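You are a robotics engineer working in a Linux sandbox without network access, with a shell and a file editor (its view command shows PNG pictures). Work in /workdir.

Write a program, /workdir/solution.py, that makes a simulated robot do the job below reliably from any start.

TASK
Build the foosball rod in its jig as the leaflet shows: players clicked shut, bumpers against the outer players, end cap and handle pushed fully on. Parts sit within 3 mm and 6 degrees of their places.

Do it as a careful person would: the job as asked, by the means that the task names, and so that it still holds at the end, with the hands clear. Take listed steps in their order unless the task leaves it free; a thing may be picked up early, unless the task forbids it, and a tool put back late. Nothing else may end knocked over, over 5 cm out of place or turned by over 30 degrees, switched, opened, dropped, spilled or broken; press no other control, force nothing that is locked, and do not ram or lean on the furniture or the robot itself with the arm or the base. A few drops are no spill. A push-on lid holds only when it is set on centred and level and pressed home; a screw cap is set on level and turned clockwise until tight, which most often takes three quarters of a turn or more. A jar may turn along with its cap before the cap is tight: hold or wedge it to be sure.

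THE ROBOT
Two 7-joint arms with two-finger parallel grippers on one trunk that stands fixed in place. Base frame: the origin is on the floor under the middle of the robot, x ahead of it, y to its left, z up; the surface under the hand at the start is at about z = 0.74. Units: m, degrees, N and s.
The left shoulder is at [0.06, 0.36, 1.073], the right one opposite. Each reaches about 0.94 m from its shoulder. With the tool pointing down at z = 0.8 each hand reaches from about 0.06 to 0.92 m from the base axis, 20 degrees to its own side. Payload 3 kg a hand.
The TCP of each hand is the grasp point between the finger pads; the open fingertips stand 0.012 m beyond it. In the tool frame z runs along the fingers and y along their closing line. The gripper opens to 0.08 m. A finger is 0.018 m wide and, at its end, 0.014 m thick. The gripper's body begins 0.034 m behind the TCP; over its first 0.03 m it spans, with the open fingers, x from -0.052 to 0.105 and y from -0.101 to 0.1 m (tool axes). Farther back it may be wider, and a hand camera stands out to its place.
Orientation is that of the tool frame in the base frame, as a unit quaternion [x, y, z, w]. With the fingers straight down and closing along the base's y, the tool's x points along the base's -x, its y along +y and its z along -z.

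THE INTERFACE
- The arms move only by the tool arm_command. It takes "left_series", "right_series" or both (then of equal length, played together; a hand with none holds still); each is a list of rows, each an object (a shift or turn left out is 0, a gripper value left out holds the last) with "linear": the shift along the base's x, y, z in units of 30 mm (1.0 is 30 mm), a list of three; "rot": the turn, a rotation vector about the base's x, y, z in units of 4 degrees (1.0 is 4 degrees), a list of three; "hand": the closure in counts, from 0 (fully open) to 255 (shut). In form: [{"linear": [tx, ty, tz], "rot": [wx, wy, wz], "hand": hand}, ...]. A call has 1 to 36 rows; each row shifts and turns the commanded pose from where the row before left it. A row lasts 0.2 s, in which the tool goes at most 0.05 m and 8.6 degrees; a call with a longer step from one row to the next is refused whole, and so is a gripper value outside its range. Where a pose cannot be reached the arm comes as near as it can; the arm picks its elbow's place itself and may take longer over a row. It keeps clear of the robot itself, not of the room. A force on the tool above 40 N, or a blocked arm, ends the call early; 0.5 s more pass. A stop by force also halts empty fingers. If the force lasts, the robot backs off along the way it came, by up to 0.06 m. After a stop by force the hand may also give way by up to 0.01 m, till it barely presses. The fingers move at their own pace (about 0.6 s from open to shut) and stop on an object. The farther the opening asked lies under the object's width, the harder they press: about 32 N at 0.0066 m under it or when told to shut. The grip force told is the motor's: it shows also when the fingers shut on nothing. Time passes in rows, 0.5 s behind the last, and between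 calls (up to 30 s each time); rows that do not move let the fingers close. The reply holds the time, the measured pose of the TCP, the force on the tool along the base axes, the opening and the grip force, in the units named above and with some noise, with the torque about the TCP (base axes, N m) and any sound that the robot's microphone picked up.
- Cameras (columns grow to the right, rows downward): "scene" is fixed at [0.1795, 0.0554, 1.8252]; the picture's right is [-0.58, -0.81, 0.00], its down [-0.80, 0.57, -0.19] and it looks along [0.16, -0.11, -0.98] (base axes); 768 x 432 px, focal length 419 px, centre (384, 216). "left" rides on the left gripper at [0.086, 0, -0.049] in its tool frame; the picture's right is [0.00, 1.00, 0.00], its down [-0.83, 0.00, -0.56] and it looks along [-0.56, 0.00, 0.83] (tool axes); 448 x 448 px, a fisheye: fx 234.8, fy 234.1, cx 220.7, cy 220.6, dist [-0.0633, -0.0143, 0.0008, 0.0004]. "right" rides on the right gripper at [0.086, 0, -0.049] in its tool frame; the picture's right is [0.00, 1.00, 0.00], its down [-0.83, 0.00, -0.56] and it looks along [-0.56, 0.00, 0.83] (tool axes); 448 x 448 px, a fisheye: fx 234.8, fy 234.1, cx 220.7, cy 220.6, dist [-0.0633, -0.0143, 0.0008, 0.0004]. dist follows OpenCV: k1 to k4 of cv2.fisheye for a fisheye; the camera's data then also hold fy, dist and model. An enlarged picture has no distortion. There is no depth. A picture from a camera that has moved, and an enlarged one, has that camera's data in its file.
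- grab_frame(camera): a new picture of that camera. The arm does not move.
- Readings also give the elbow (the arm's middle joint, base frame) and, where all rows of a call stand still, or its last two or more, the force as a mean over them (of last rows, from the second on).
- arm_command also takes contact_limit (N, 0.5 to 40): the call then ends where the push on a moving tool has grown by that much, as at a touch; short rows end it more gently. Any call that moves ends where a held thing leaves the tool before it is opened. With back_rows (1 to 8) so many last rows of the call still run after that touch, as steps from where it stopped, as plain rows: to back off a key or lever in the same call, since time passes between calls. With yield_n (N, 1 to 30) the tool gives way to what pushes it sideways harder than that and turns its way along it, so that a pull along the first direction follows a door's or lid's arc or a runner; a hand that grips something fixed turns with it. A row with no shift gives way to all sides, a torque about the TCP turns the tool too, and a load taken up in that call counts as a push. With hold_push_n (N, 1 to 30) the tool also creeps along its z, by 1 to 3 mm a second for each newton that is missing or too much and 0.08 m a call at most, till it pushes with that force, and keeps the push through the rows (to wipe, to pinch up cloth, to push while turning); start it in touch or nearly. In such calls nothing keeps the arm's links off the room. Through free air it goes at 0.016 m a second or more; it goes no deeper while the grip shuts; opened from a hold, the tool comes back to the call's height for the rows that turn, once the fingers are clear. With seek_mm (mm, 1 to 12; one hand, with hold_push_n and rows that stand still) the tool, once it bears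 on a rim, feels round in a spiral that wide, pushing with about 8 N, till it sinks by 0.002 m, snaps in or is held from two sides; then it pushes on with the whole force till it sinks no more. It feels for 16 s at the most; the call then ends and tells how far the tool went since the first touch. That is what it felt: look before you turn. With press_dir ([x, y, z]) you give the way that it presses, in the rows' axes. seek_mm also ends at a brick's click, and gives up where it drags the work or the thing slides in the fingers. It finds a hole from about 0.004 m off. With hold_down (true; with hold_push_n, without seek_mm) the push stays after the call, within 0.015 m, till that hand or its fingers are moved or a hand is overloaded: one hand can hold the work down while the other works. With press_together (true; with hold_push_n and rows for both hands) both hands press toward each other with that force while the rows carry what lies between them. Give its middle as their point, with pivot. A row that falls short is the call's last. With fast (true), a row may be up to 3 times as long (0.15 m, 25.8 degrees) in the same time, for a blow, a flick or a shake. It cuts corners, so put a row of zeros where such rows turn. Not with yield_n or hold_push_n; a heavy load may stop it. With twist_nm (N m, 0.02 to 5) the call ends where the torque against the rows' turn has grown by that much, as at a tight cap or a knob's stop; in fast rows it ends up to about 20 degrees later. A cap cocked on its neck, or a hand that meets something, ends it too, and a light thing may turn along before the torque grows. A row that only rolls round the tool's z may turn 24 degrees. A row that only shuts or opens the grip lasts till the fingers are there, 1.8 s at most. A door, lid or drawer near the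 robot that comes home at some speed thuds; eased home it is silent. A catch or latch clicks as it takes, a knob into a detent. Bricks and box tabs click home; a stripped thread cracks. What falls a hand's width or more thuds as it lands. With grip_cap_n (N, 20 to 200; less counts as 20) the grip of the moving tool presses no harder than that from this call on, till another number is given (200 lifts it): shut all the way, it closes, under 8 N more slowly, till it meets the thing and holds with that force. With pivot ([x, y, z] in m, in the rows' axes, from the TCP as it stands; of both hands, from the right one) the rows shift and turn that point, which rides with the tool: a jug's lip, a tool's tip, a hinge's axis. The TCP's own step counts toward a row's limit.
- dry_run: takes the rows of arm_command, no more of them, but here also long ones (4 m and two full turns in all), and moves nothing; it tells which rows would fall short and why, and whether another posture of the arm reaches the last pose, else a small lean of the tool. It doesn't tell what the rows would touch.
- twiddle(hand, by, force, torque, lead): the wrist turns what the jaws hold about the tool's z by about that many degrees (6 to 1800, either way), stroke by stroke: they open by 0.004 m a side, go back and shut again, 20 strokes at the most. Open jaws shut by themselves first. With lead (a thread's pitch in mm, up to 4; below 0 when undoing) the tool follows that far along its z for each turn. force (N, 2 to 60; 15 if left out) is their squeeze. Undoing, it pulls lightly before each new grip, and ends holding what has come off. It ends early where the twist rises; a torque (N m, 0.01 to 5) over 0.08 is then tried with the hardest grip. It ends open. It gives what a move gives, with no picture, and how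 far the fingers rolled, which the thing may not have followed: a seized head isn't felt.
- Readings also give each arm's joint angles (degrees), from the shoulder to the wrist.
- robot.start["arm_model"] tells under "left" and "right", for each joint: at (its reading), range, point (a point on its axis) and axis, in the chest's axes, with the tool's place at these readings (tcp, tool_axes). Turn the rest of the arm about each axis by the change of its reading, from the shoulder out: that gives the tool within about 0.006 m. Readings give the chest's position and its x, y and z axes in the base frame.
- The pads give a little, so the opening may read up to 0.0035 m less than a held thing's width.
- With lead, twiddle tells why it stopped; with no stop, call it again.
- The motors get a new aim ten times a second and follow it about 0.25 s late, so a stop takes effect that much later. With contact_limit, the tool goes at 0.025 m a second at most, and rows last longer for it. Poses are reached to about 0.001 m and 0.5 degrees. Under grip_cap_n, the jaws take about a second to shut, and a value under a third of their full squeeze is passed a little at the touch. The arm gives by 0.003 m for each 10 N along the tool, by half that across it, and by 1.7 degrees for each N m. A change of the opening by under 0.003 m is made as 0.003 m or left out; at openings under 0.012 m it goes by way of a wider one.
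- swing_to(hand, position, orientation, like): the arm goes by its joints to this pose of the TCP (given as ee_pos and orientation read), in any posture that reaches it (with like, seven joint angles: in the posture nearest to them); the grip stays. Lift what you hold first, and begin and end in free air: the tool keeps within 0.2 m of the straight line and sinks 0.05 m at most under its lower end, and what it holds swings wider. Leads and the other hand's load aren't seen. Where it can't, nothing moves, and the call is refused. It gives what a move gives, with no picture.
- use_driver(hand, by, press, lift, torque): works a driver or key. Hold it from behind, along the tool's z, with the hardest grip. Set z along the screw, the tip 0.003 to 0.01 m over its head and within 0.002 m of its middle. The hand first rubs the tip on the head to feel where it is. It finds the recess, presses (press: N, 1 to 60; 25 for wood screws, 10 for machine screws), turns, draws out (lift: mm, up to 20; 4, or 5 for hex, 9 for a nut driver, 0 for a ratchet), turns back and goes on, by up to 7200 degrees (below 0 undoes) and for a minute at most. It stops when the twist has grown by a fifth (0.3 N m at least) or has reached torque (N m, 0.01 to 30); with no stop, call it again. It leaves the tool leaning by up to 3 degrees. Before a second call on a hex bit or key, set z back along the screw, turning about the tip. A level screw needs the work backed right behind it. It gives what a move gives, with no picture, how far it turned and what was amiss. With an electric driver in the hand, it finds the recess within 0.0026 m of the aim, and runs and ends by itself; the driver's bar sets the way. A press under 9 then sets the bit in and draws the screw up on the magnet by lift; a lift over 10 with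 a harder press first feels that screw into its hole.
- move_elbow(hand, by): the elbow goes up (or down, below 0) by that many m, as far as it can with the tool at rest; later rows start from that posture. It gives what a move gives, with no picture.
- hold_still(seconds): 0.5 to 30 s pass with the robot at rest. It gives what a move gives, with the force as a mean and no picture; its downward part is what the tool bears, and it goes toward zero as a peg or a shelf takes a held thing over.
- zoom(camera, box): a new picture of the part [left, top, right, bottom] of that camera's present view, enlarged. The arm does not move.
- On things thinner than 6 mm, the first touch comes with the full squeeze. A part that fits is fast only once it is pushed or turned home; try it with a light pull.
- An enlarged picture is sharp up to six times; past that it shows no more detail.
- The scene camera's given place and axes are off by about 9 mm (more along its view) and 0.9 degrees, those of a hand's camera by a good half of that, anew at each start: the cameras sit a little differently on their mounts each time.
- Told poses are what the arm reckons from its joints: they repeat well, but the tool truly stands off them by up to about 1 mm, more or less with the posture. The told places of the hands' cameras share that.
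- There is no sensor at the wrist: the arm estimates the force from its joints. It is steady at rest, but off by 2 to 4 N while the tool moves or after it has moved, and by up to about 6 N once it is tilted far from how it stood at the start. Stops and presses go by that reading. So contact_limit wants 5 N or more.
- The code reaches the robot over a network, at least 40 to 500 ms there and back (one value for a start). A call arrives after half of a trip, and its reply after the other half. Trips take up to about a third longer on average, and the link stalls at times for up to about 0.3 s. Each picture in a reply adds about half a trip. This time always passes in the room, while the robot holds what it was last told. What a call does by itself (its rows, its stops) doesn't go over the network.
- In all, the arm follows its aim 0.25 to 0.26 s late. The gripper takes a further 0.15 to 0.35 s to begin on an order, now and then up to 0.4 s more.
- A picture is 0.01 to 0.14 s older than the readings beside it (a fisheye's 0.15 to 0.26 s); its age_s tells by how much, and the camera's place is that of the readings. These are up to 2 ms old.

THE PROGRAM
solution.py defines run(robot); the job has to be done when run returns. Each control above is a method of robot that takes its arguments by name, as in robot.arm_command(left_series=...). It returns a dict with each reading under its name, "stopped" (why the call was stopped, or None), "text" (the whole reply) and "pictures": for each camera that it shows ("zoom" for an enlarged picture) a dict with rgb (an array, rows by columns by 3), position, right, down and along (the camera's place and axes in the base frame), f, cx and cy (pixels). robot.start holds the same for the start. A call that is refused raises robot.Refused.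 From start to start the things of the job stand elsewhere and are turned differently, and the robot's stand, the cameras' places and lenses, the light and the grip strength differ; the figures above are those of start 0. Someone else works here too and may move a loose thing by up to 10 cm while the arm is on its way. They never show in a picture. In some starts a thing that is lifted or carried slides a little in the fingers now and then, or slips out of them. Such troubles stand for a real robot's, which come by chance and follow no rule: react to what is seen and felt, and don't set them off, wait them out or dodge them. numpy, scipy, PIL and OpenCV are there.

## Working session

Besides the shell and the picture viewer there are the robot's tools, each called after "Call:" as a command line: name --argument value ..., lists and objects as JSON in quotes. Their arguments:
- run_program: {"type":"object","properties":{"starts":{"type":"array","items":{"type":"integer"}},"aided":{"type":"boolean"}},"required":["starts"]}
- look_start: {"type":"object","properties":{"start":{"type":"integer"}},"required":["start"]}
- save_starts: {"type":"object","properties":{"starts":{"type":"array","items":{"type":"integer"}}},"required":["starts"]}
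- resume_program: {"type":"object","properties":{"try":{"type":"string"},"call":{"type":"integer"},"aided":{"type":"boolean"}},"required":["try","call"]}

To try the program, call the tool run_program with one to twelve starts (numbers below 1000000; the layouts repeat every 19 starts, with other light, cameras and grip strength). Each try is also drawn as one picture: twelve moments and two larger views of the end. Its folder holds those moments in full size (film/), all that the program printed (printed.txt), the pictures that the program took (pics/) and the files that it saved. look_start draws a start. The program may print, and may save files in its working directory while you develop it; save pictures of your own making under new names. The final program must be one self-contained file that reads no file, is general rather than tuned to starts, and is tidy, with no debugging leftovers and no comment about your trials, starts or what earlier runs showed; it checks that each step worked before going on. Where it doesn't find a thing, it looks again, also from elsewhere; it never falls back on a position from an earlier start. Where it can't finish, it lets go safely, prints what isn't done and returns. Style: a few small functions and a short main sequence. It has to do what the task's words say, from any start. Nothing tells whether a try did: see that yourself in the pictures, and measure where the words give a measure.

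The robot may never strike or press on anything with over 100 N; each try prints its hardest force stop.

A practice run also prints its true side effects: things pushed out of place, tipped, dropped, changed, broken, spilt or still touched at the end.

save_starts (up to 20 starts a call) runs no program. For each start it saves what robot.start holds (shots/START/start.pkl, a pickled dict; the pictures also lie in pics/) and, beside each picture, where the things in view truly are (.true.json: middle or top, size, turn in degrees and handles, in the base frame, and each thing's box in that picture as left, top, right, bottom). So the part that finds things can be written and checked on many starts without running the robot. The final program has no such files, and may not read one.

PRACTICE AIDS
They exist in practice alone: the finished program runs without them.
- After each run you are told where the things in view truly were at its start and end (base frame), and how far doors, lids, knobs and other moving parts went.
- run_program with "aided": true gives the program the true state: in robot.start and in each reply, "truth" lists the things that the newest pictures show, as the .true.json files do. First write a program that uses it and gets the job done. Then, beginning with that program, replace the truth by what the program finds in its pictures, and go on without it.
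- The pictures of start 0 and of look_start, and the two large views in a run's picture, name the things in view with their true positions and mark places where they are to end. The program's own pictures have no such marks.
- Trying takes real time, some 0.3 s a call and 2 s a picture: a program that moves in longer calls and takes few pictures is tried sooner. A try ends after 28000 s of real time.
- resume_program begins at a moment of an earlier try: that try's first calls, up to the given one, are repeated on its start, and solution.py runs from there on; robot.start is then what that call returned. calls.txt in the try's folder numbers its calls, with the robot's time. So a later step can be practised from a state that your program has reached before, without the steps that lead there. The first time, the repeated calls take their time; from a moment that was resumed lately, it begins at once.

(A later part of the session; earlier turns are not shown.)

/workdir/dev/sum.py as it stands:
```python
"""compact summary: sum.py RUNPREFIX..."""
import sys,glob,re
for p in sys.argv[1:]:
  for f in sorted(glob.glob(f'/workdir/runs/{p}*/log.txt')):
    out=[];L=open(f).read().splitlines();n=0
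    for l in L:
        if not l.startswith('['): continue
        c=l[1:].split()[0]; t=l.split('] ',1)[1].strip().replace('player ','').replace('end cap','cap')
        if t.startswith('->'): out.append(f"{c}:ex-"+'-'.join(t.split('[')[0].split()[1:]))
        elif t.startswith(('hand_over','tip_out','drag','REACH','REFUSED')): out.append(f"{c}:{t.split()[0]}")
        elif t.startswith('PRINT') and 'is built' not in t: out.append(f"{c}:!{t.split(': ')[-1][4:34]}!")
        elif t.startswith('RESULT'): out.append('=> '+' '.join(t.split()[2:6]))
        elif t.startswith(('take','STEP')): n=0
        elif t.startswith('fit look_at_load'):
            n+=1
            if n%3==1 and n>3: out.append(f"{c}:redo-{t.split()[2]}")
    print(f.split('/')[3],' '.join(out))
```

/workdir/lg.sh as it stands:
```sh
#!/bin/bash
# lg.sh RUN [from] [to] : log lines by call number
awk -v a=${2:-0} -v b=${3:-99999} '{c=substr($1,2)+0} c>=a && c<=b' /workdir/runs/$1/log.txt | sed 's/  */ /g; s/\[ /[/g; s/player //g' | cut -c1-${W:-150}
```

Call:
run_program --starts '[96,97,98,99,100,101,102,103,104,105,106,107]' --aided true

```text
start 96: the program ran to its end; ended at 1174 s after 622 calls; force stops 0; side effects: sr bumper1 on the floor; picture: runs/072_start96/film.png
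truly, at the start (base frame, m): player back middle [0.378, 0.046, 0.748], turned 143.0 degrees; player back middle [0.386, 0.305, 0.748], turned 97.0 degrees; player back middle [0.41, 0.471, 0.748], turned 155.0 degrees; steel rod middle [0.629, 0.095, 0.768], turned -4.0 degrees; rubber bumper middle [0.538, 0.308, 0.757], turned 113.0 degrees; rubber bumper middle [0.539, -0.303, 0.757], turned -3.0 degrees; end cap middle [0.504, 0.388, 0.756], turned -67.0 degrees; striped player front middle [0.39, -0.416, 0.745], turned 56.0 degrees; striped player front middle [0.4, -0.274, 0.745], turned -20.0 degrees; striped player front middle [0.353, -0.123, 0.745], turned -150.0 degrees; rod handle middle [0.533, -0.405, 0.76], turned 88.0 degrees; short parts rest middle [0.521, 0.349, 0.744], turned -67.0 degrees; leaflet middle [0.793, -0.062, 0.873], turned -88.0 degrees; rod rest middle [0.63, 0.095, 0.754], turned -94.0 degrees; long parts rest middle [0.535, -0.373, 0.744], turned -93.0 degrees
truly, at the end (base frame, m): player back middle [0.498, -0.13, 0.778], turned -90.0 degrees; player back middle [0.498, 0.0, 0.778], turned -90.0 degrees; player back middle [0.498, 0.129, 0.778], turned -90.0 degrees; steel rod middle [0.509, 0.0, 0.781], turned 0.0 degrees; rubber bumper middle [0.509, 0.155, 0.78], turned 0.0 degrees; end cap middle [0.505, 0.388, 0.756], turned -98.0 degrees; striped player front middle [0.498, -0.13, 0.787], turned -90.0 degrees; striped player front middle [0.498, 0.0, 0.787], turned -90.0 degrees; striped player front middle [0.498, 0.129, 0.787], turned -90.0 degrees; rod handle middle [0.61, -0.401, 0.755], turned -180.0 degrees; long parts rest middle [0.534, -0.373, 0.744], turned -94.0 degrees; short parts rest middle [0.521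, 0.349, 0.744], turned -67.0 degrees; lid middle [0.97, 0.54, 0.893], turned -80.0 degrees; penetrating oil can middle [0.97, 0.54, 0.821], turned -80.0 degrees; pencil middle [0.95, -0.48, 0.744], turned -62.0 degrees
[82] player back: the part has left the fingers
[410] bumpers: the part has left the fingers
[614] bumpers: no bumper is to be seen
[621] Not done: bumpers, end cap, handle

start 97: the program ran to its end; ended at 794 s after 501 calls; force stops 0; side effects: none; picture: runs/072_start97/film.png
truly, at the start (base frame, m): player back middle [0.334, -0.019, 0.748], turned 43.0 degrees; player back middle [0.352, 0.1, 0.748], turned -82.0 degrees; player back middle [0.366, 0.19, 0.748], turned 30.0 degrees; steel rod middle [0.624, -0.26, 0.768], turned 3.0 degrees; rubber bumper middle [0.518, 0.07, 0.757], turned 95.0 degrees; rubber bumper middle [0.467, -0.442, 0.757], turned 10.0 degrees; end cap middle [0.511, 0.157, 0.756], turned -85.0 degrees; striped player front middle [0.339, -0.433, 0.745], turned 121.0 degrees; striped player front middle [0.364, -0.519, 0.745], turned -92.0 degrees; striped player front middle [0.458, -0.688, 0.745], turned -5.0 degrees; rod handle middle [0.486, -0.543, 0.76], turned 101.0 degrees; long parts rest middle [0.48, -0.511, 0.744], turned -80.0 degrees; short parts rest middle [0.515, 0.115, 0.744], turned -85.0 degrees; rod rest middle [0.625, -0.26, 0.754], turned -87.0 degrees; lid middle [0.92, 0.34, 0.893], turned -80.0 degrees; leaflet middle [0.8, -0.22, 0.873], turned -90.0 degrees
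truly, at the end (base frame, m): player back middle [0.448, -0.329, 0.778], turned -90.0 degrees; player back middle [0.448, -0.2, 0.778], turned -90.0 degrees; player back middle [0.448, -0.071, 0.778], turned -90.0 degrees; steel rod middle [0.46, -0.2, 0.781], turned 0.0 degrees; rubber bumper middle [0.46, -0.044, 0.78], turned -180.0 degrees; rubber bumper middle [0.461, -0.356, 0.78], turned 0.0 degrees; end cap middle [0.46, 0.135, 0.78], turned 180.0 degrees; striped player front middle [0.448, -0.2, 0.787], turned -90.0 degrees; striped player front middle [0.448, -0.07, 0.787], turned -90.0 degrees; striped player front middle [0.448, -0.33, 0.787], turned -90.0 degrees; rod handle middle [0.461, -0.538, 0.781], turned -180.0 degrees; long parts rest middle [0.481, -0.511, 0.744], turned -80.0 degrees; lid middle [0.92, 0.34, 0.893], turned -80.0 degrees; penetrating oil can middle [0.92, 0.34, 0.821], turned -80.0 degrees; short parts rest middle [0.514, 0.115, 0.744], turned -86.0 degrees; pencil middle [0.9, -0.68, 0.744], turned -62.0 degrees
[500] The foosball rod is built.

start 98: the program ran to its end; ended at 821 s after 518 calls; force stops 0; side effects: none; picture: runs/072_start98/film.png
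truly, at the start (base frame, m): player back middle [0.331, -0.052, 0.748], turned -60.0 degrees; player back middle [0.32, 0.244, 0.748], turned -57.0 degrees; player back middle [0.428, 0.462, 0.748], turned -173.0 degrees; steel rod middle [0.596, -0.125, 0.768], turned 8.0 degrees; rubber bumper middle [0.497, 0.182, 0.757], turned 94.0 degrees; rubber bumper middle [0.498, -0.32, 0.757], turned 2.0 degrees; end cap middle [0.492, 0.269, 0.756], turned -86.0 degrees; striped player front middle [0.309, -0.197, 0.745], turned 11.0 degrees; striped player front middle [0.358, -0.554, 0.745], turned 135.0 degrees; striped player front middle [0.345, -0.326, 0.745], turned -134.0 degrees; rod handle middle [0.503, -0.422, 0.76], turned 93.0 degrees; short parts rest middle [0.495, 0.227, 0.744], turned -86.0 degrees; long parts rest middle [0.502, -0.39, 0.744], turned -88.0 degrees; rod rest middle [0.597, -0.125, 0.754], turned -82.0 degrees; leaflet middle [0.801, -0.07, 0.873], turned -87.0 degrees; lid middle [0.92, 0.49, 0.893], turned -80.0 degrees
truly, at the end (base frame, m): player back middle [0.447, -0.18, 0.778], turned -90.0 degrees; player back middle [0.447, -0.05, 0.778], turned -90.0 degrees; player back middle [0.448, 0.079, 0.778], turned -90.0 degrees; steel rod middle [0.459, -0.05, 0.781], turned 0.0 degrees; rubber bumper middle [0.459, 0.105, 0.78], turned 180.0 degrees; rubber bumper middle [0.459, -0.206, 0.78], turned -180.0 degrees; end cap middle [0.46, 0.286, 0.78], turned 180.0 degrees; striped player front middle [0.448, 0.079, 0.787], turned -90.0 degrees; striped player front middle [0.447, -0.18, 0.787], turned -89.0 degrees; striped player front middle [0.447, -0.05, 0.787], turned -89.0 degrees; rod handle middle [0.459, -0.387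, 0.781], turned 0.0 degrees; lid middle [0.92, 0.49, 0.893], turned -80.0 degrees; long parts rest middle [0.502, -0.39, 0.744], turned -88.0 degrees; penetrating oil can middle [0.92, 0.49, 0.821], turned -80.0 degrees; pencil middle [0.9, -0.53, 0.744], turned -62.0 degrees; short parts rest middle [0.494, 0.227, 0.744], turned -87.0 degrees
[517] The foosball rod is built.

start 99: the program ran to its end; ended at 982 s after 542 calls; force stops 0; side effects: none; picture: runs/072_start99/film.png
truly, at the start (base frame, m): player back middle [0.37, -0.124, 0.748], turned 33.0 degrees; player back middle [0.429, 0.223, 0.748], turned -74.0 degrees; player back middle [0.359, 0.062, 0.748], turned 152.0 degrees; steel rod middle [0.622, 0.019, 0.768], turned 2.0 degrees; rubber bumper middle [0.534, 0.211, 0.757], turned 83.0 degrees; rubber bumper middle [0.554, -0.298, 0.757], turned 3.0 degrees; end cap middle [0.544, 0.298, 0.756], turned -97.0 degrees; striped player front middle [0.408, -0.325, 0.745], turned 128.0 degrees; striped player front middle [0.395, -0.551, 0.745], turned 48.0 degrees; striped player front middle [0.496, -0.394, 0.745], turned -175.0 degrees; rod handle middle [0.56, -0.4, 0.76], turned 95.0 degrees; rod rest middle [0.623, 0.019, 0.754], turned -88.0 degrees; short parts rest middle [0.539, 0.256, 0.744], turned -97.0 degrees; long parts rest middle [0.559, -0.368, 0.744], turned -87.0 degrees; leaflet middle [0.827, -0.129, 0.873], turned -76.0 degrees
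truly, at the end (base frame, m): player back middle [0.497, -0.18, 0.778], turned -90.0 degrees; player back middle [0.499, 0.079, 0.778], turned -90.0 degrees; player back middle [0.498, -0.05, 0.778], turned -90.0 degrees; steel rod middle [0.51, -0.049, 0.781], turned 0.0 degrees; rubber bumper middle [0.511, 0.105, 0.78], turned 0.0 degrees; rubber bumper middle [0.509, -0.206, 0.78], turned -180.0 degrees; end cap middle [0.512, 0.287, 0.78], turned 0.0 degrees; striped player front middle [0.499, 0.08, 0.787], turned -91.0 degrees; striped player front middle [0.497, -0.18, 0.787], turned -89.0 degrees; striped player front middle [0.498, -0.05, 0.787], turned -89.0 degrees; rod handle middle [0.508, -0.387, 0.781], turned 180.0 degrees; long parts rest middle [0.558, -0.368, 0.744], turned -87.0 degrees; short parts rest middle [0.541, 0.256, 0.744], turned -96.0 degrees; lid middle [0.97, 0.49, 0.893], turned -80.0 degrees; penetrating oil can middle [0.97, 0.49, 0.821], turned -80.0 degrees; pencil middle [0.95, -0.53, 0.744], turned -62.0 degrees
[541] The foosball rod is built.

start 100: the program ran to its end; ended at 805 s after 524 calls; force stops 0; side effects: none; picture: runs/072_start100/film.png
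truly, at the start (base frame, m): player back middle [0.487, 0.002, 0.748], turned -19.0 degrees; player back middle [0.473, 0.224, 0.748], turned 2.0 degrees; player back middle [0.531, 0.384, 0.748], turned 14.0 degrees; steel rod middle [0.717, -0.071, 0.768], turned 0.0 degrees; rubber bumper middle [0.646, 0.153, 0.757], turned 90.0 degrees; rubber bumper middle [0.608, -0.334, 0.757], turned -17.0 degrees; end cap middle [0.645, 0.239, 0.756], turned -90.0 degrees; striped player front middle [0.463, -0.16, 0.745], turned -139.0 degrees; striped player front middle [0.475, -0.56, 0.745], turned 150.0 degrees; striped player front middle [0.492, -0.409, 0.745], turned -178.0 degrees; rod handle middle [0.58, -0.433, 0.76], turned 75.0 degrees; short parts rest middle [0.645, 0.198, 0.744], turned -90.0 degrees; long parts rest middle [0.589, -0.401, 0.744], turned -107.0 degrees; rod rest middle [0.718, -0.071, 0.754], turned -90.0 degrees
truly, at the end (base frame, m): player back middle [0.598, 0.029, 0.778], turned -90.0 degrees; player back middle [0.598, -0.23, 0.778], turned -90.0 degrees; player back middle [0.598, -0.1, 0.778], turned -90.0 degrees; steel rod middle [0.61, -0.1, 0.781], turned 0.0 degrees; rubber bumper middle [0.61, 0.055, 0.78], turned 180.0 degrees; rubber bumper middle [0.61, -0.256, 0.78], turned -180.0 degrees; end cap middle [0.609, 0.236, 0.78], turned 1.0 degrees; striped player front middle [0.598, 0.029, 0.787], turned -90.0 degrees; striped player front middle [0.598, -0.23, 0.787], turned -89.0 degrees; striped player front middle [0.598, -0.1, 0.787], turned -91.0 degrees; rod handle middle [0.61, -0.437, 0.781], turned 0.0 degrees; long parts rest middle [0.59, -0.402, 0.744], turned -107.0 degrees; short parts rest middle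 [0.644, 0.198, 0.744], turned -89.0 degrees
[523] The foosball rod is built.

start 101: the program ran to its end; ended at 988 s after 557 calls; force stops 0; side effects: none; picture: runs/072_start101/film.png
truly, at the start (base frame, m): player back middle [0.264, -0.189, 0.748], turned 135.0 degrees; player back middle [0.369, 0.103, 0.748], turned -36.0 degrees; player back middle [0.366, 0.269, 0.748], turned 7.0 degrees; steel rod middle [0.527, -0.118, 0.768], turned 0.0 degrees; rubber bumper middle [0.462, 0.082, 0.757], turned 94.0 degrees; rubber bumper middle [0.425, -0.441, 0.757], turned 12.0 degrees; end cap middle [0.457, 0.169, 0.756], turned -86.0 degrees; striped player front middle [0.304, -0.623, 0.745], turned 97.0 degrees; striped player front middle [0.622, -0.411, 0.745], turned -164.0 degrees; striped player front middle [0.299, -0.352, 0.745], turned -103.0 degrees; rod handle middle [0.446, -0.541, 0.76], turned 103.0 degrees; long parts rest middle [0.44, -0.509, 0.744], turned -78.0 degrees; short parts rest middle [0.46, 0.127, 0.744], turned -86.0 degrees; leaflet middle [0.691, -0.049, 0.873], turned -87.0 degrees; rod rest middle [0.528, -0.118, 0.754], turned -90.0 degrees
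truly, at the end (base frame, m): player back middle [0.398, -0.279, 0.778], turned -90.0 degrees; player back middle [0.398, -0.15, 0.778], turned -90.0 degrees; player back middle [0.397, -0.021, 0.778], turned -90.0 degrees; steel rod middle [0.409, -0.15, 0.781], turned 0.0 degrees; rubber bumper middle [0.409, 0.005, 0.78], turned 180.0 degrees; rubber bumper middle [0.41, -0.306, 0.78], turned 0.0 degrees; end cap middle [0.409, 0.186, 0.78], turned 0.0 degrees; striped player front middle [0.398, -0.28, 0.787], turned -89.0 degrees; striped player front middle [0.397, -0.021, 0.787], turned -90.0 degrees; striped player front middle [0.398, -0.15, 0.787], turned -89.0 degrees; rod handle middle [0.41, -0.488, 0.781], turned 0.0 degrees; long parts rest middle [0.439, -0.51, 0.744], turned -78.0 degrees; penetrating oil can middle [0.87, 0.39, 0.821], turned -80.0 degrees; pencil middle [0.85, -0.63, 0.744], turned -62.0 degrees; short parts rest middle [0.459, 0.128, 0.744], turned -86.0 degrees; bag of sugar middle [0.87, 0.75, 0.809], turned -102.0 degrees
[556] The foosball rod is built.

start 102: the program ran to its end; ended at 765 s after 501 calls; force stops 0; side effects: none; picture: runs/072_start102/film.png
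truly, at the start (base frame, m): player back middle [0.448, 0.293, 0.748], turned 35.0 degrees; player back middle [0.341, 0.303, 0.748], turned 146.0 degrees; player back middle [0.501, 0.482, 0.748], turned -8.0 degrees; steel rod middle [0.649, 0.053, 0.768], turned -3.0 degrees; rubber bumper middle [0.572, 0.292, 0.757], turned 88.0 degrees; rubber bumper middle [0.58, -0.226, 0.757], turned -7.0 degrees; end cap middle [0.574, 0.379, 0.756], turned -92.0 degrees; striped player front middle [0.4, -0.203, 0.745], turned 21.0 degrees; striped player front middle [0.425, -0.477, 0.745], turned -91.0 degrees; striped player front middle [0.462, -0.334, 0.745], turned -9.0 degrees; rod handle middle [0.57, -0.328, 0.76], turned 85.0 degrees; leaflet middle [0.806, -0.101, 0.873], turned -88.0 degrees; short parts rest middle [0.573, 0.337, 0.744], turned -92.0 degrees; long parts rest middle [0.574, -0.295, 0.744], turned -97.0 degrees; rod rest middle [0.65, 0.053, 0.754], turned -93.0 degrees
truly, at the end (base frame, m): player back middle [0.497, -0.13, 0.778], turned -90.0 degrees; player back middle [0.498, 0.129, 0.778], turned -90.0 degrees; player back middle [0.498, 0.0, 0.778], turned -90.0 degrees; steel rod middle [0.51, 0.001, 0.781], turned 0.0 degrees; rubber bumper middle [0.511, 0.155, 0.78], turned 0.0 degrees; rubber bumper middle [0.509, -0.156, 0.78], turned 0.0 degrees; end cap middle [0.511, 0.336, 0.78], turned 0.0 degrees; striped player front middle [0.498, 0.129, 0.787], turned -90.0 degrees; striped player front middle [0.497, -0.13, 0.787], turned -89.0 degrees; striped player front middle [0.498, 0.0, 0.787], turned -90.0 degrees; rod handle middle [0.509, -0.337, 0.781], turned 0.0 degrees; short parts rest middle [0.575, 0.337,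 0.744], turned -92.0 degrees; lid middle [0.97, 0.54, 0.893], turned -80.0 degrees; long parts rest middle [0.574, -0.295, 0.744], turned -97.0 degrees; penetrating oil can middle [0.97, 0.54, 0.821], turned -80.0 degrees; pencil middle [0.95, -0.48, 0.744], turned -62.0 degrees
[500] The foosball rod is built.

start 103: the program ran to its end; ended at 1086 s after 598 calls; force stops 0; side effects: none; picture: runs/072_start103/film.png
truly, at the start (base frame, m): player back middle [0.266, -0.019, 0.748], turned -121.0 degrees; player back middle [0.39, 0.464, 0.748], turned 87.0 degrees; player back middle [0.272, 0.17, 0.748], turned 173.0 degrees; steel rod middle [0.521, 0.02, 0.768], turned -1.0 degrees; rubber bumper middle [0.347, 0.25, 0.757], turned 77.0 degrees; rubber bumper middle [0.453, -0.228, 0.757], turned 2.0 degrees; end cap middle [0.367, 0.334, 0.756], turned -103.0 degrees; striped player front middle [0.347, -0.238, 0.745], turned 110.0 degrees; striped player front middle [0.554, -0.301, 0.745], turned 177.0 degrees; striped player front middle [0.332, -0.363, 0.745], turned -115.0 degrees; rod handle middle [0.457, -0.331, 0.76], turned 93.0 degrees; leaflet middle [0.698, 0.032, 0.873], turned -94.0 degrees; long parts rest middle [0.456, -0.298, 0.744], turned -88.0 degrees; rod rest middle [0.522, 0.02, 0.754], turned -91.0 degrees; short parts rest middle [0.357, 0.294, 0.744], turned -103.0 degrees
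truly, at the end (base frame, m): player back middle [0.398, -0.129, 0.778], turned -90.0 degrees; player back middle [0.398, 0.129, 0.778], turned -90.0 degrees; player back middle [0.398, 0.0, 0.778], turned -90.0 degrees; steel rod middle [0.41, 0.0, 0.781], turned 0.0 degrees; rubber bumper middle [0.41, 0.156, 0.78], turned 0.0 degrees; rubber bumper middle [0.41, -0.156, 0.78], turned 0.0 degrees; end cap middle [0.41, 0.336, 0.78], turned 0.0 degrees; striped player front middle [0.398, 0.13, 0.787], turned -90.0 degrees; striped player front middle [0.398, 0.0, 0.787], turned -90.0 degrees; striped player front middle [0.398, -0.13, 0.787], turned -90.0 degrees; rod handle middle [0.41, -0.337, 0.781], turned 180.0 degrees; penetrating oil can middle [0.87, 0.54, 0.821], turned -80.0 degrees; pencil middle [0.85, -0.48, 0.744], turned -62.0 degrees; long parts rest middle [0.457, -0.298, 0.744], turned -88.0 degrees; bag of sugar middle [0.87, 0.9, 0.809], turned -102.0 degrees
[597] The foosball rod is built.

start 104: the program ran to its end; ended at 758 s after 505 calls; force stops 0; side effects: none; picture: runs/072_start104/film.png
truly, at the start (base frame, m): player back middle [0.363, 0.112, 0.748], turned -150.0 degrees; player back middle [0.432, 0.319, 0.748], turned 62.0 degrees; player back middle [0.29, 0.11, 0.748], turned 2.0 degrees; steel rod middle [0.568, -0.051, 0.768], turned -1.0 degrees; rubber bumper middle [0.451, 0.107, 0.757], turned 83.0 degrees; rubber bumper middle [0.584, -0.452, 0.757], turned -27.0 degrees; end cap middle [0.463, 0.193, 0.756], turned -97.0 degrees; striped player front middle [0.349, -0.385, 0.745], turned 147.0 degrees; striped player front middle [0.324, -0.189, 0.745], turned 23.0 degrees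; striped player front middle [0.448, -0.588, 0.745], turned 1.0 degrees; rod handle middle [0.538, -0.543, 0.76], turned 64.0 degrees; short parts rest middle [0.457, 0.152, 0.744], turned -97.0 degrees; long parts rest middle [0.553, -0.515, 0.744], turned -117.0 degrees; leaflet middle [0.793, -0.252, 0.873], turned -103.0 degrees; rod rest middle [0.569, -0.051, 0.754], turned -91.0 degrees; lid middle [0.92, 0.39, 0.893], turned -80.0 degrees
truly, at the end (base frame, m): player back middle [0.448, -0.279, 0.778], turned -90.0 degrees; player back middle [0.448, -0.021, 0.778], turned -90.0 degrees; player back middle [0.448, -0.15, 0.778], turned -90.0 degrees; steel rod middle [0.46, -0.149, 0.781], turned 0.0 degrees; rubber bumper middle [0.461, 0.006, 0.78], turned 0.0 degrees; rubber bumper middle [0.459, -0.306, 0.78], turned 0.0 degrees; end cap middle [0.461, 0.187, 0.78], turned 0.0 degrees; striped player front middle [0.448, -0.15, 0.787], turned -90.0 degrees; striped player front middle [0.448, -0.021, 0.787], turned -90.0 degrees; striped player front middle [0.448, -0.28, 0.787], turned -89.0 degrees; rod handle middle [0.459, -0.486, 0.781], turned 167.0 degrees; long parts rest middle [0.552, -0.514, 0.744], turned -117.0 degrees; lid middle [0.92, 0.39, 0.893], turned -80.0 degrees; penetrating oil can middle [0.92, 0.39, 0.821], turned -80.0 degrees; pencil middle [0.9, -0.63, 0.744], turned -62.0 degrees; short parts rest middle [0.459, 0.152, 0.744], turned -97.0 degrees
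[504] The foosball rod is built.

start 105: the program ran to its end; ended at 817 s after 549 calls; force stops 0; side effects: none; picture: runs/072_start105/film.png
truly, at the start (base frame, m): player back middle [0.314, 0.089, 0.748], turned -51.0 degrees; player back middle [0.582, 0.336, 0.748], turned 123.0 degrees; player back middle [0.595, 0.161, 0.748], turned -18.0 degrees; steel rod middle [0.623, -0.18, 0.768], turned 4.0 degrees; rubber bumper middle [0.463, 0.176, 0.757], turned 83.0 degrees; rubber bumper middle [0.486, -0.327, 0.757], turned 5.0 degrees; end cap middle [0.473, 0.262, 0.756], turned -97.0 degrees; striped player front middle [0.328, -0.242, 0.745], turned -164.0 degrees; striped player front middle [0.331, -0.404, 0.745], turned 96.0 degrees; striped player front middle [0.365, -0.54, 0.745], turned -49.0 degrees; rod handle middle [0.496, -0.429, 0.76], turned 97.0 degrees; rod rest middle [0.623, -0.18, 0.754], turned -86.0 degrees; leaflet middle [0.793, -0.03, 0.873], turned -89.0 degrees; short parts rest middle [0.468, 0.22, 0.744], turned -97.0 degrees; long parts rest middle [0.493, -0.397, 0.744], turned -85.0 degrees; lid middle [0.92, 0.44, 0.893], turned -80.0 degrees
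truly, at the end (base frame, m): player back middle [0.447, -0.23, 0.778], turned -90.0 degrees; player back middle [0.448, 0.029, 0.778], turned -90.0 degrees; player back middle [0.448, -0.1, 0.778], turned -90.0 degrees; steel rod middle [0.46, -0.1, 0.781], turned 0.0 degrees; rubber bumper middle [0.461, 0.055, 0.78], turned 180.0 degrees; rubber bumper middle [0.459, -0.256, 0.78], turned 0.0 degrees; end cap middle [0.461, 0.235, 0.78], turned 0.0 degrees; striped player front middle [0.448, 0.03, 0.787], turned -91.0 degrees; striped player front middle [0.447, -0.23, 0.787], turned -90.0 degrees; striped player front middle [0.448, -0.1, 0.787], turned -89.0 degrees; rod handle middle [0.459, -0.438, 0.781], turned 0.0 degrees; lid middle [0.92, 0.44, 0.893], turned -80.0 degrees; long parts rest middle [0.495, -0.397, 0.744], turned -84.0 degrees; penetrating oil can middle [0.92, 0.44, 0.821], turned -80.0 degrees; pencil middle [0.9, -0.58, 0.744], turned -62.0 degrees; short parts rest middle [0.468, 0.221, 0.744], turned -98.0 degrees
[437] handle: the handle does not lie as expected
[548] The foosball rod is built.

start 106: the program ran to its end; ended at 951 s after 506 calls; force stops 0; side effects: none; picture: runs/072_start106/film.png
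truly, at the start (base frame, m): player back middle [0.386, -0.246, 0.748], turned 40.0 degrees; player back middle [0.381, -0.074, 0.748], turned 4.0 degrees; player back middle [0.649, 0.119, 0.748], turned 134.0 degrees; steel rod middle [0.66, -0.206, 0.768], turned 4.0 degrees; rubber bumper middle [0.504, 0.119, 0.757], turned 109.0 degrees; rubber bumper middle [0.553, -0.434, 0.757], turned -6.0 degrees; end cap middle [0.475, 0.201, 0.756], turned -71.0 degrees; striped player front middle [0.44, -0.47, 0.745], turned -131.0 degrees; striped player front middle [0.399, -0.652, 0.745], turned -107.0 degrees; striped player front middle [0.77, -0.448, 0.745], turned -93.0 degrees; rod handle middle [0.542, -0.536, 0.76], turned 85.0 degrees; short parts rest middle [0.489, 0.161, 0.744], turned -71.0 degrees; long parts rest middle [0.546, -0.504, 0.744], turned -96.0 degrees; rod rest middle [0.661, -0.206, 0.754], turned -86.0 degrees
truly, at the end (base frame, m): player back middle [0.498, -0.329, 0.778], turned -90.0 degrees; player back middle [0.498, -0.2, 0.778], turned -90.0 degrees; player back middle [0.498, -0.071, 0.778], turned -90.0 degrees; steel rod middle [0.51, -0.2, 0.781], turned 0.0 degrees; rubber bumper middle [0.51, -0.044, 0.78], turned 179.0 degrees; rubber bumper middle [0.51, -0.356, 0.78], turned -180.0 degrees; end cap middle [0.51, 0.136, 0.78], turned 180.0 degrees; striped player front middle [0.498, -0.07, 0.787], turned -91.0 degrees; striped player front middle [0.498, -0.33, 0.787], turned -90.0 degrees; striped player front middle [0.498, -0.2, 0.787], turned -89.0 degrees; rod handle middle [0.51, -0.537, 0.781], turned -180.0 degrees; long parts rest middle [0.547, -0.504, 0.744], turned -96.0 degrees; short parts rest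 middle [0.488, 0.161, 0.744], turned -71.0 degrees; penetrating oil can middle [0.97, 0.34, 0.821], turned -80.0 degrees; pencil middle [0.95, -0.68, 0.744], turned -62.0 degrees
[505] The foosball rod is built.

start 107: the program ran to its end; ended at 802 s after 512 calls; force stops 0; side effects: none; picture: runs/072_start107/film.png
truly, at the start (base frame, m): player back middle [0.352, 0.152, 0.748], turned 31.0 degrees; player back middle [0.44, 0.152, 0.748], turned 164.0 degrees; player back middle [0.477, 0.3, 0.748], turned -34.0 degrees; steel rod middle [0.587, -0.181, 0.768], turned -2.0 degrees; rubber bumper middle [0.507, 0.085, 0.757], turned 93.0 degrees; rubber bumper middle [0.478, -0.446, 0.757], turned -4.0 degrees; end cap middle [0.502, 0.172, 0.756], turned -87.0 degrees; striped player front middle [0.683, -0.455, 0.745], turned -38.0 degrees; striped player front middle [0.34, -0.367, 0.745], turned 64.0 degrees; striped player front middle [0.349, -0.523, 0.745], turned -156.0 degrees; rod handle middle [0.471, -0.548, 0.76], turned 87.0 degrees; short parts rest middle [0.505, 0.13, 0.744], turned -87.0 degrees; rod rest middle [0.588, -0.181, 0.754], turned -92.0 degrees; long parts rest middle [0.474, -0.516, 0.744], turned -94.0 degrees; leaflet middle [0.801, -0.15, 0.873], turned -110.0 degrees; lid middle [0.92, 0.39, 0.893], turned -80.0 degrees
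truly, at the end (base frame, m): player back middle [0.448, -0.15, 0.778], turned -90.0 degrees; player back middle [0.448, -0.279, 0.778], turned -90.0 degrees; player back middle [0.448, -0.021, 0.778], turned -90.0 degrees; steel rod middle [0.46, -0.149, 0.781], turned 0.0 degrees; rubber bumper middle [0.461, 0.006, 0.78], turned 0.0 degrees; rubber bumper middle [0.459, -0.306, 0.78], turned 180.0 degrees; end cap middle [0.461, 0.187, 0.78], turned 0.0 degrees; striped player front middle [0.448, -0.15, 0.787], turned -90.0 degrees; striped player front middle [0.448, -0.021, 0.787], turned -90.0 degrees; striped player front middle [0.448, -0.279, 0.787], turned -91.0 degrees; rod handle middle [0.459, -0.487, 0.781], turned 180.0 degrees; long parts rest middle [0.474, -0.516, 0.744], turned -94.0 degrees; lid middle [0.92, 0.39, 0.893], turned -80.0 degrees; penetrating oil can middle [0.92, 0.39, 0.821], turned -80.0 degrees; pencil middle [0.9, -0.63, 0.744], turned -62.0 degrees; short parts rest middle [0.506, 0.13, 0.744], turned -87.0 degrees
[511] The foosball rod is built.
```

```bash
cd /workdir && ls && ls runs | tail -20 && ./lg.sh 072_start96 385 430 | cut -c1-260 | head -120
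```

```text
build.sh
dev
lg.sh
pics
runs
shots
solution.py
st.sh
start0
tab.py
069_start89
069_start90
069_start91
069_start92
069_start93
069_start94
070_start85
071_start95
072_start100
072_start101
072_start102
072_start103
072_start104
072_start105
072_start106
072_start107
072_start96
072_start97
072_start98
072_start99
[387 671s] feel 10 False l left [-0.2 0.1 0.2] F [-0.4 2.4 -0.4]
[389 682s] feel 10 False l left [-0.8 0.4 0. ] F [0.5 8.7 -0.8]
[395 690s] take bumper [-57.6 -381.2 12. 90.6 0. 0. ] right grip [-2. 0.] open 40 slide [0. 0. 0.]
[401 700s] fit take bumper d [0.8 0.4 0. 0.4 0. 0. ] share 0.80 err [-1.1 1.2 0. ] yaw 0.6 tilt 90
[406 706s] feel 8 False r left [-0.4 -0.1 0.5] F [-0.3 1.8 0.5]
[410 712s] note [] stopped in row 7 (right hand): the held thing left the tool; the commanded pose is now the measured one
[410 712s] PRINT bumpers: the part has left the fingers
[410 712s] recover 
[411 714s] note ['heard: thud'] None
[420 729s] still_on bumper True [0. 158. 41.]
[424 738s] still_on bumper False [0. -156. 41.]
```

```bash
cd /workdir && python dev/sum.py 071 072 | cut -c1-260 | head -60; wc -l dev/{vis,arm,bench,job}.py
```

```text
071_start95 => worst 1.1 clicks 4
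072_start100 => worst 1.1 clicks 4
072_start101 => worst 1.5 clicks 4
072_start102 138:redo-back 143:redo-back => worst 1.5 clicks 4
072_start103 245:ex-front => worst 1.0 clicks 4
072_start104 119:ex-handle-LOST => worst 1.5 clicks 4
072_start105 437:!handle does not lie as expecte! 456:ex-handle => worst 1.5 clicks 4
072_start106 => worst 1.0 clicks 4
072_start107 => worst 1.5 clicks 4
072_start96 82:!part has left the fingers! 103:ex-back 351:redo-front 410:!part has left the fingers! 432:ex-bumper-LOST 442:ex-bumper-LOST 452:ex-bumper-LOST 464:ex-bumper-LOST 478:ex-bumper-LOST 488:ex-bumper-LOST 500:ex-bumper-LOST 514:ex-bumper-LOST 524:ex
072_start97 => worst 1.4 clicks 4
072_start98 => worst 1.5 clicks 4
072_start99 => worst 2.3 clicks 4
  395 dev/vis.py
  168 dev/arm.py
  343 dev/bench.py
  720 dev/job.py
 1626 total
```

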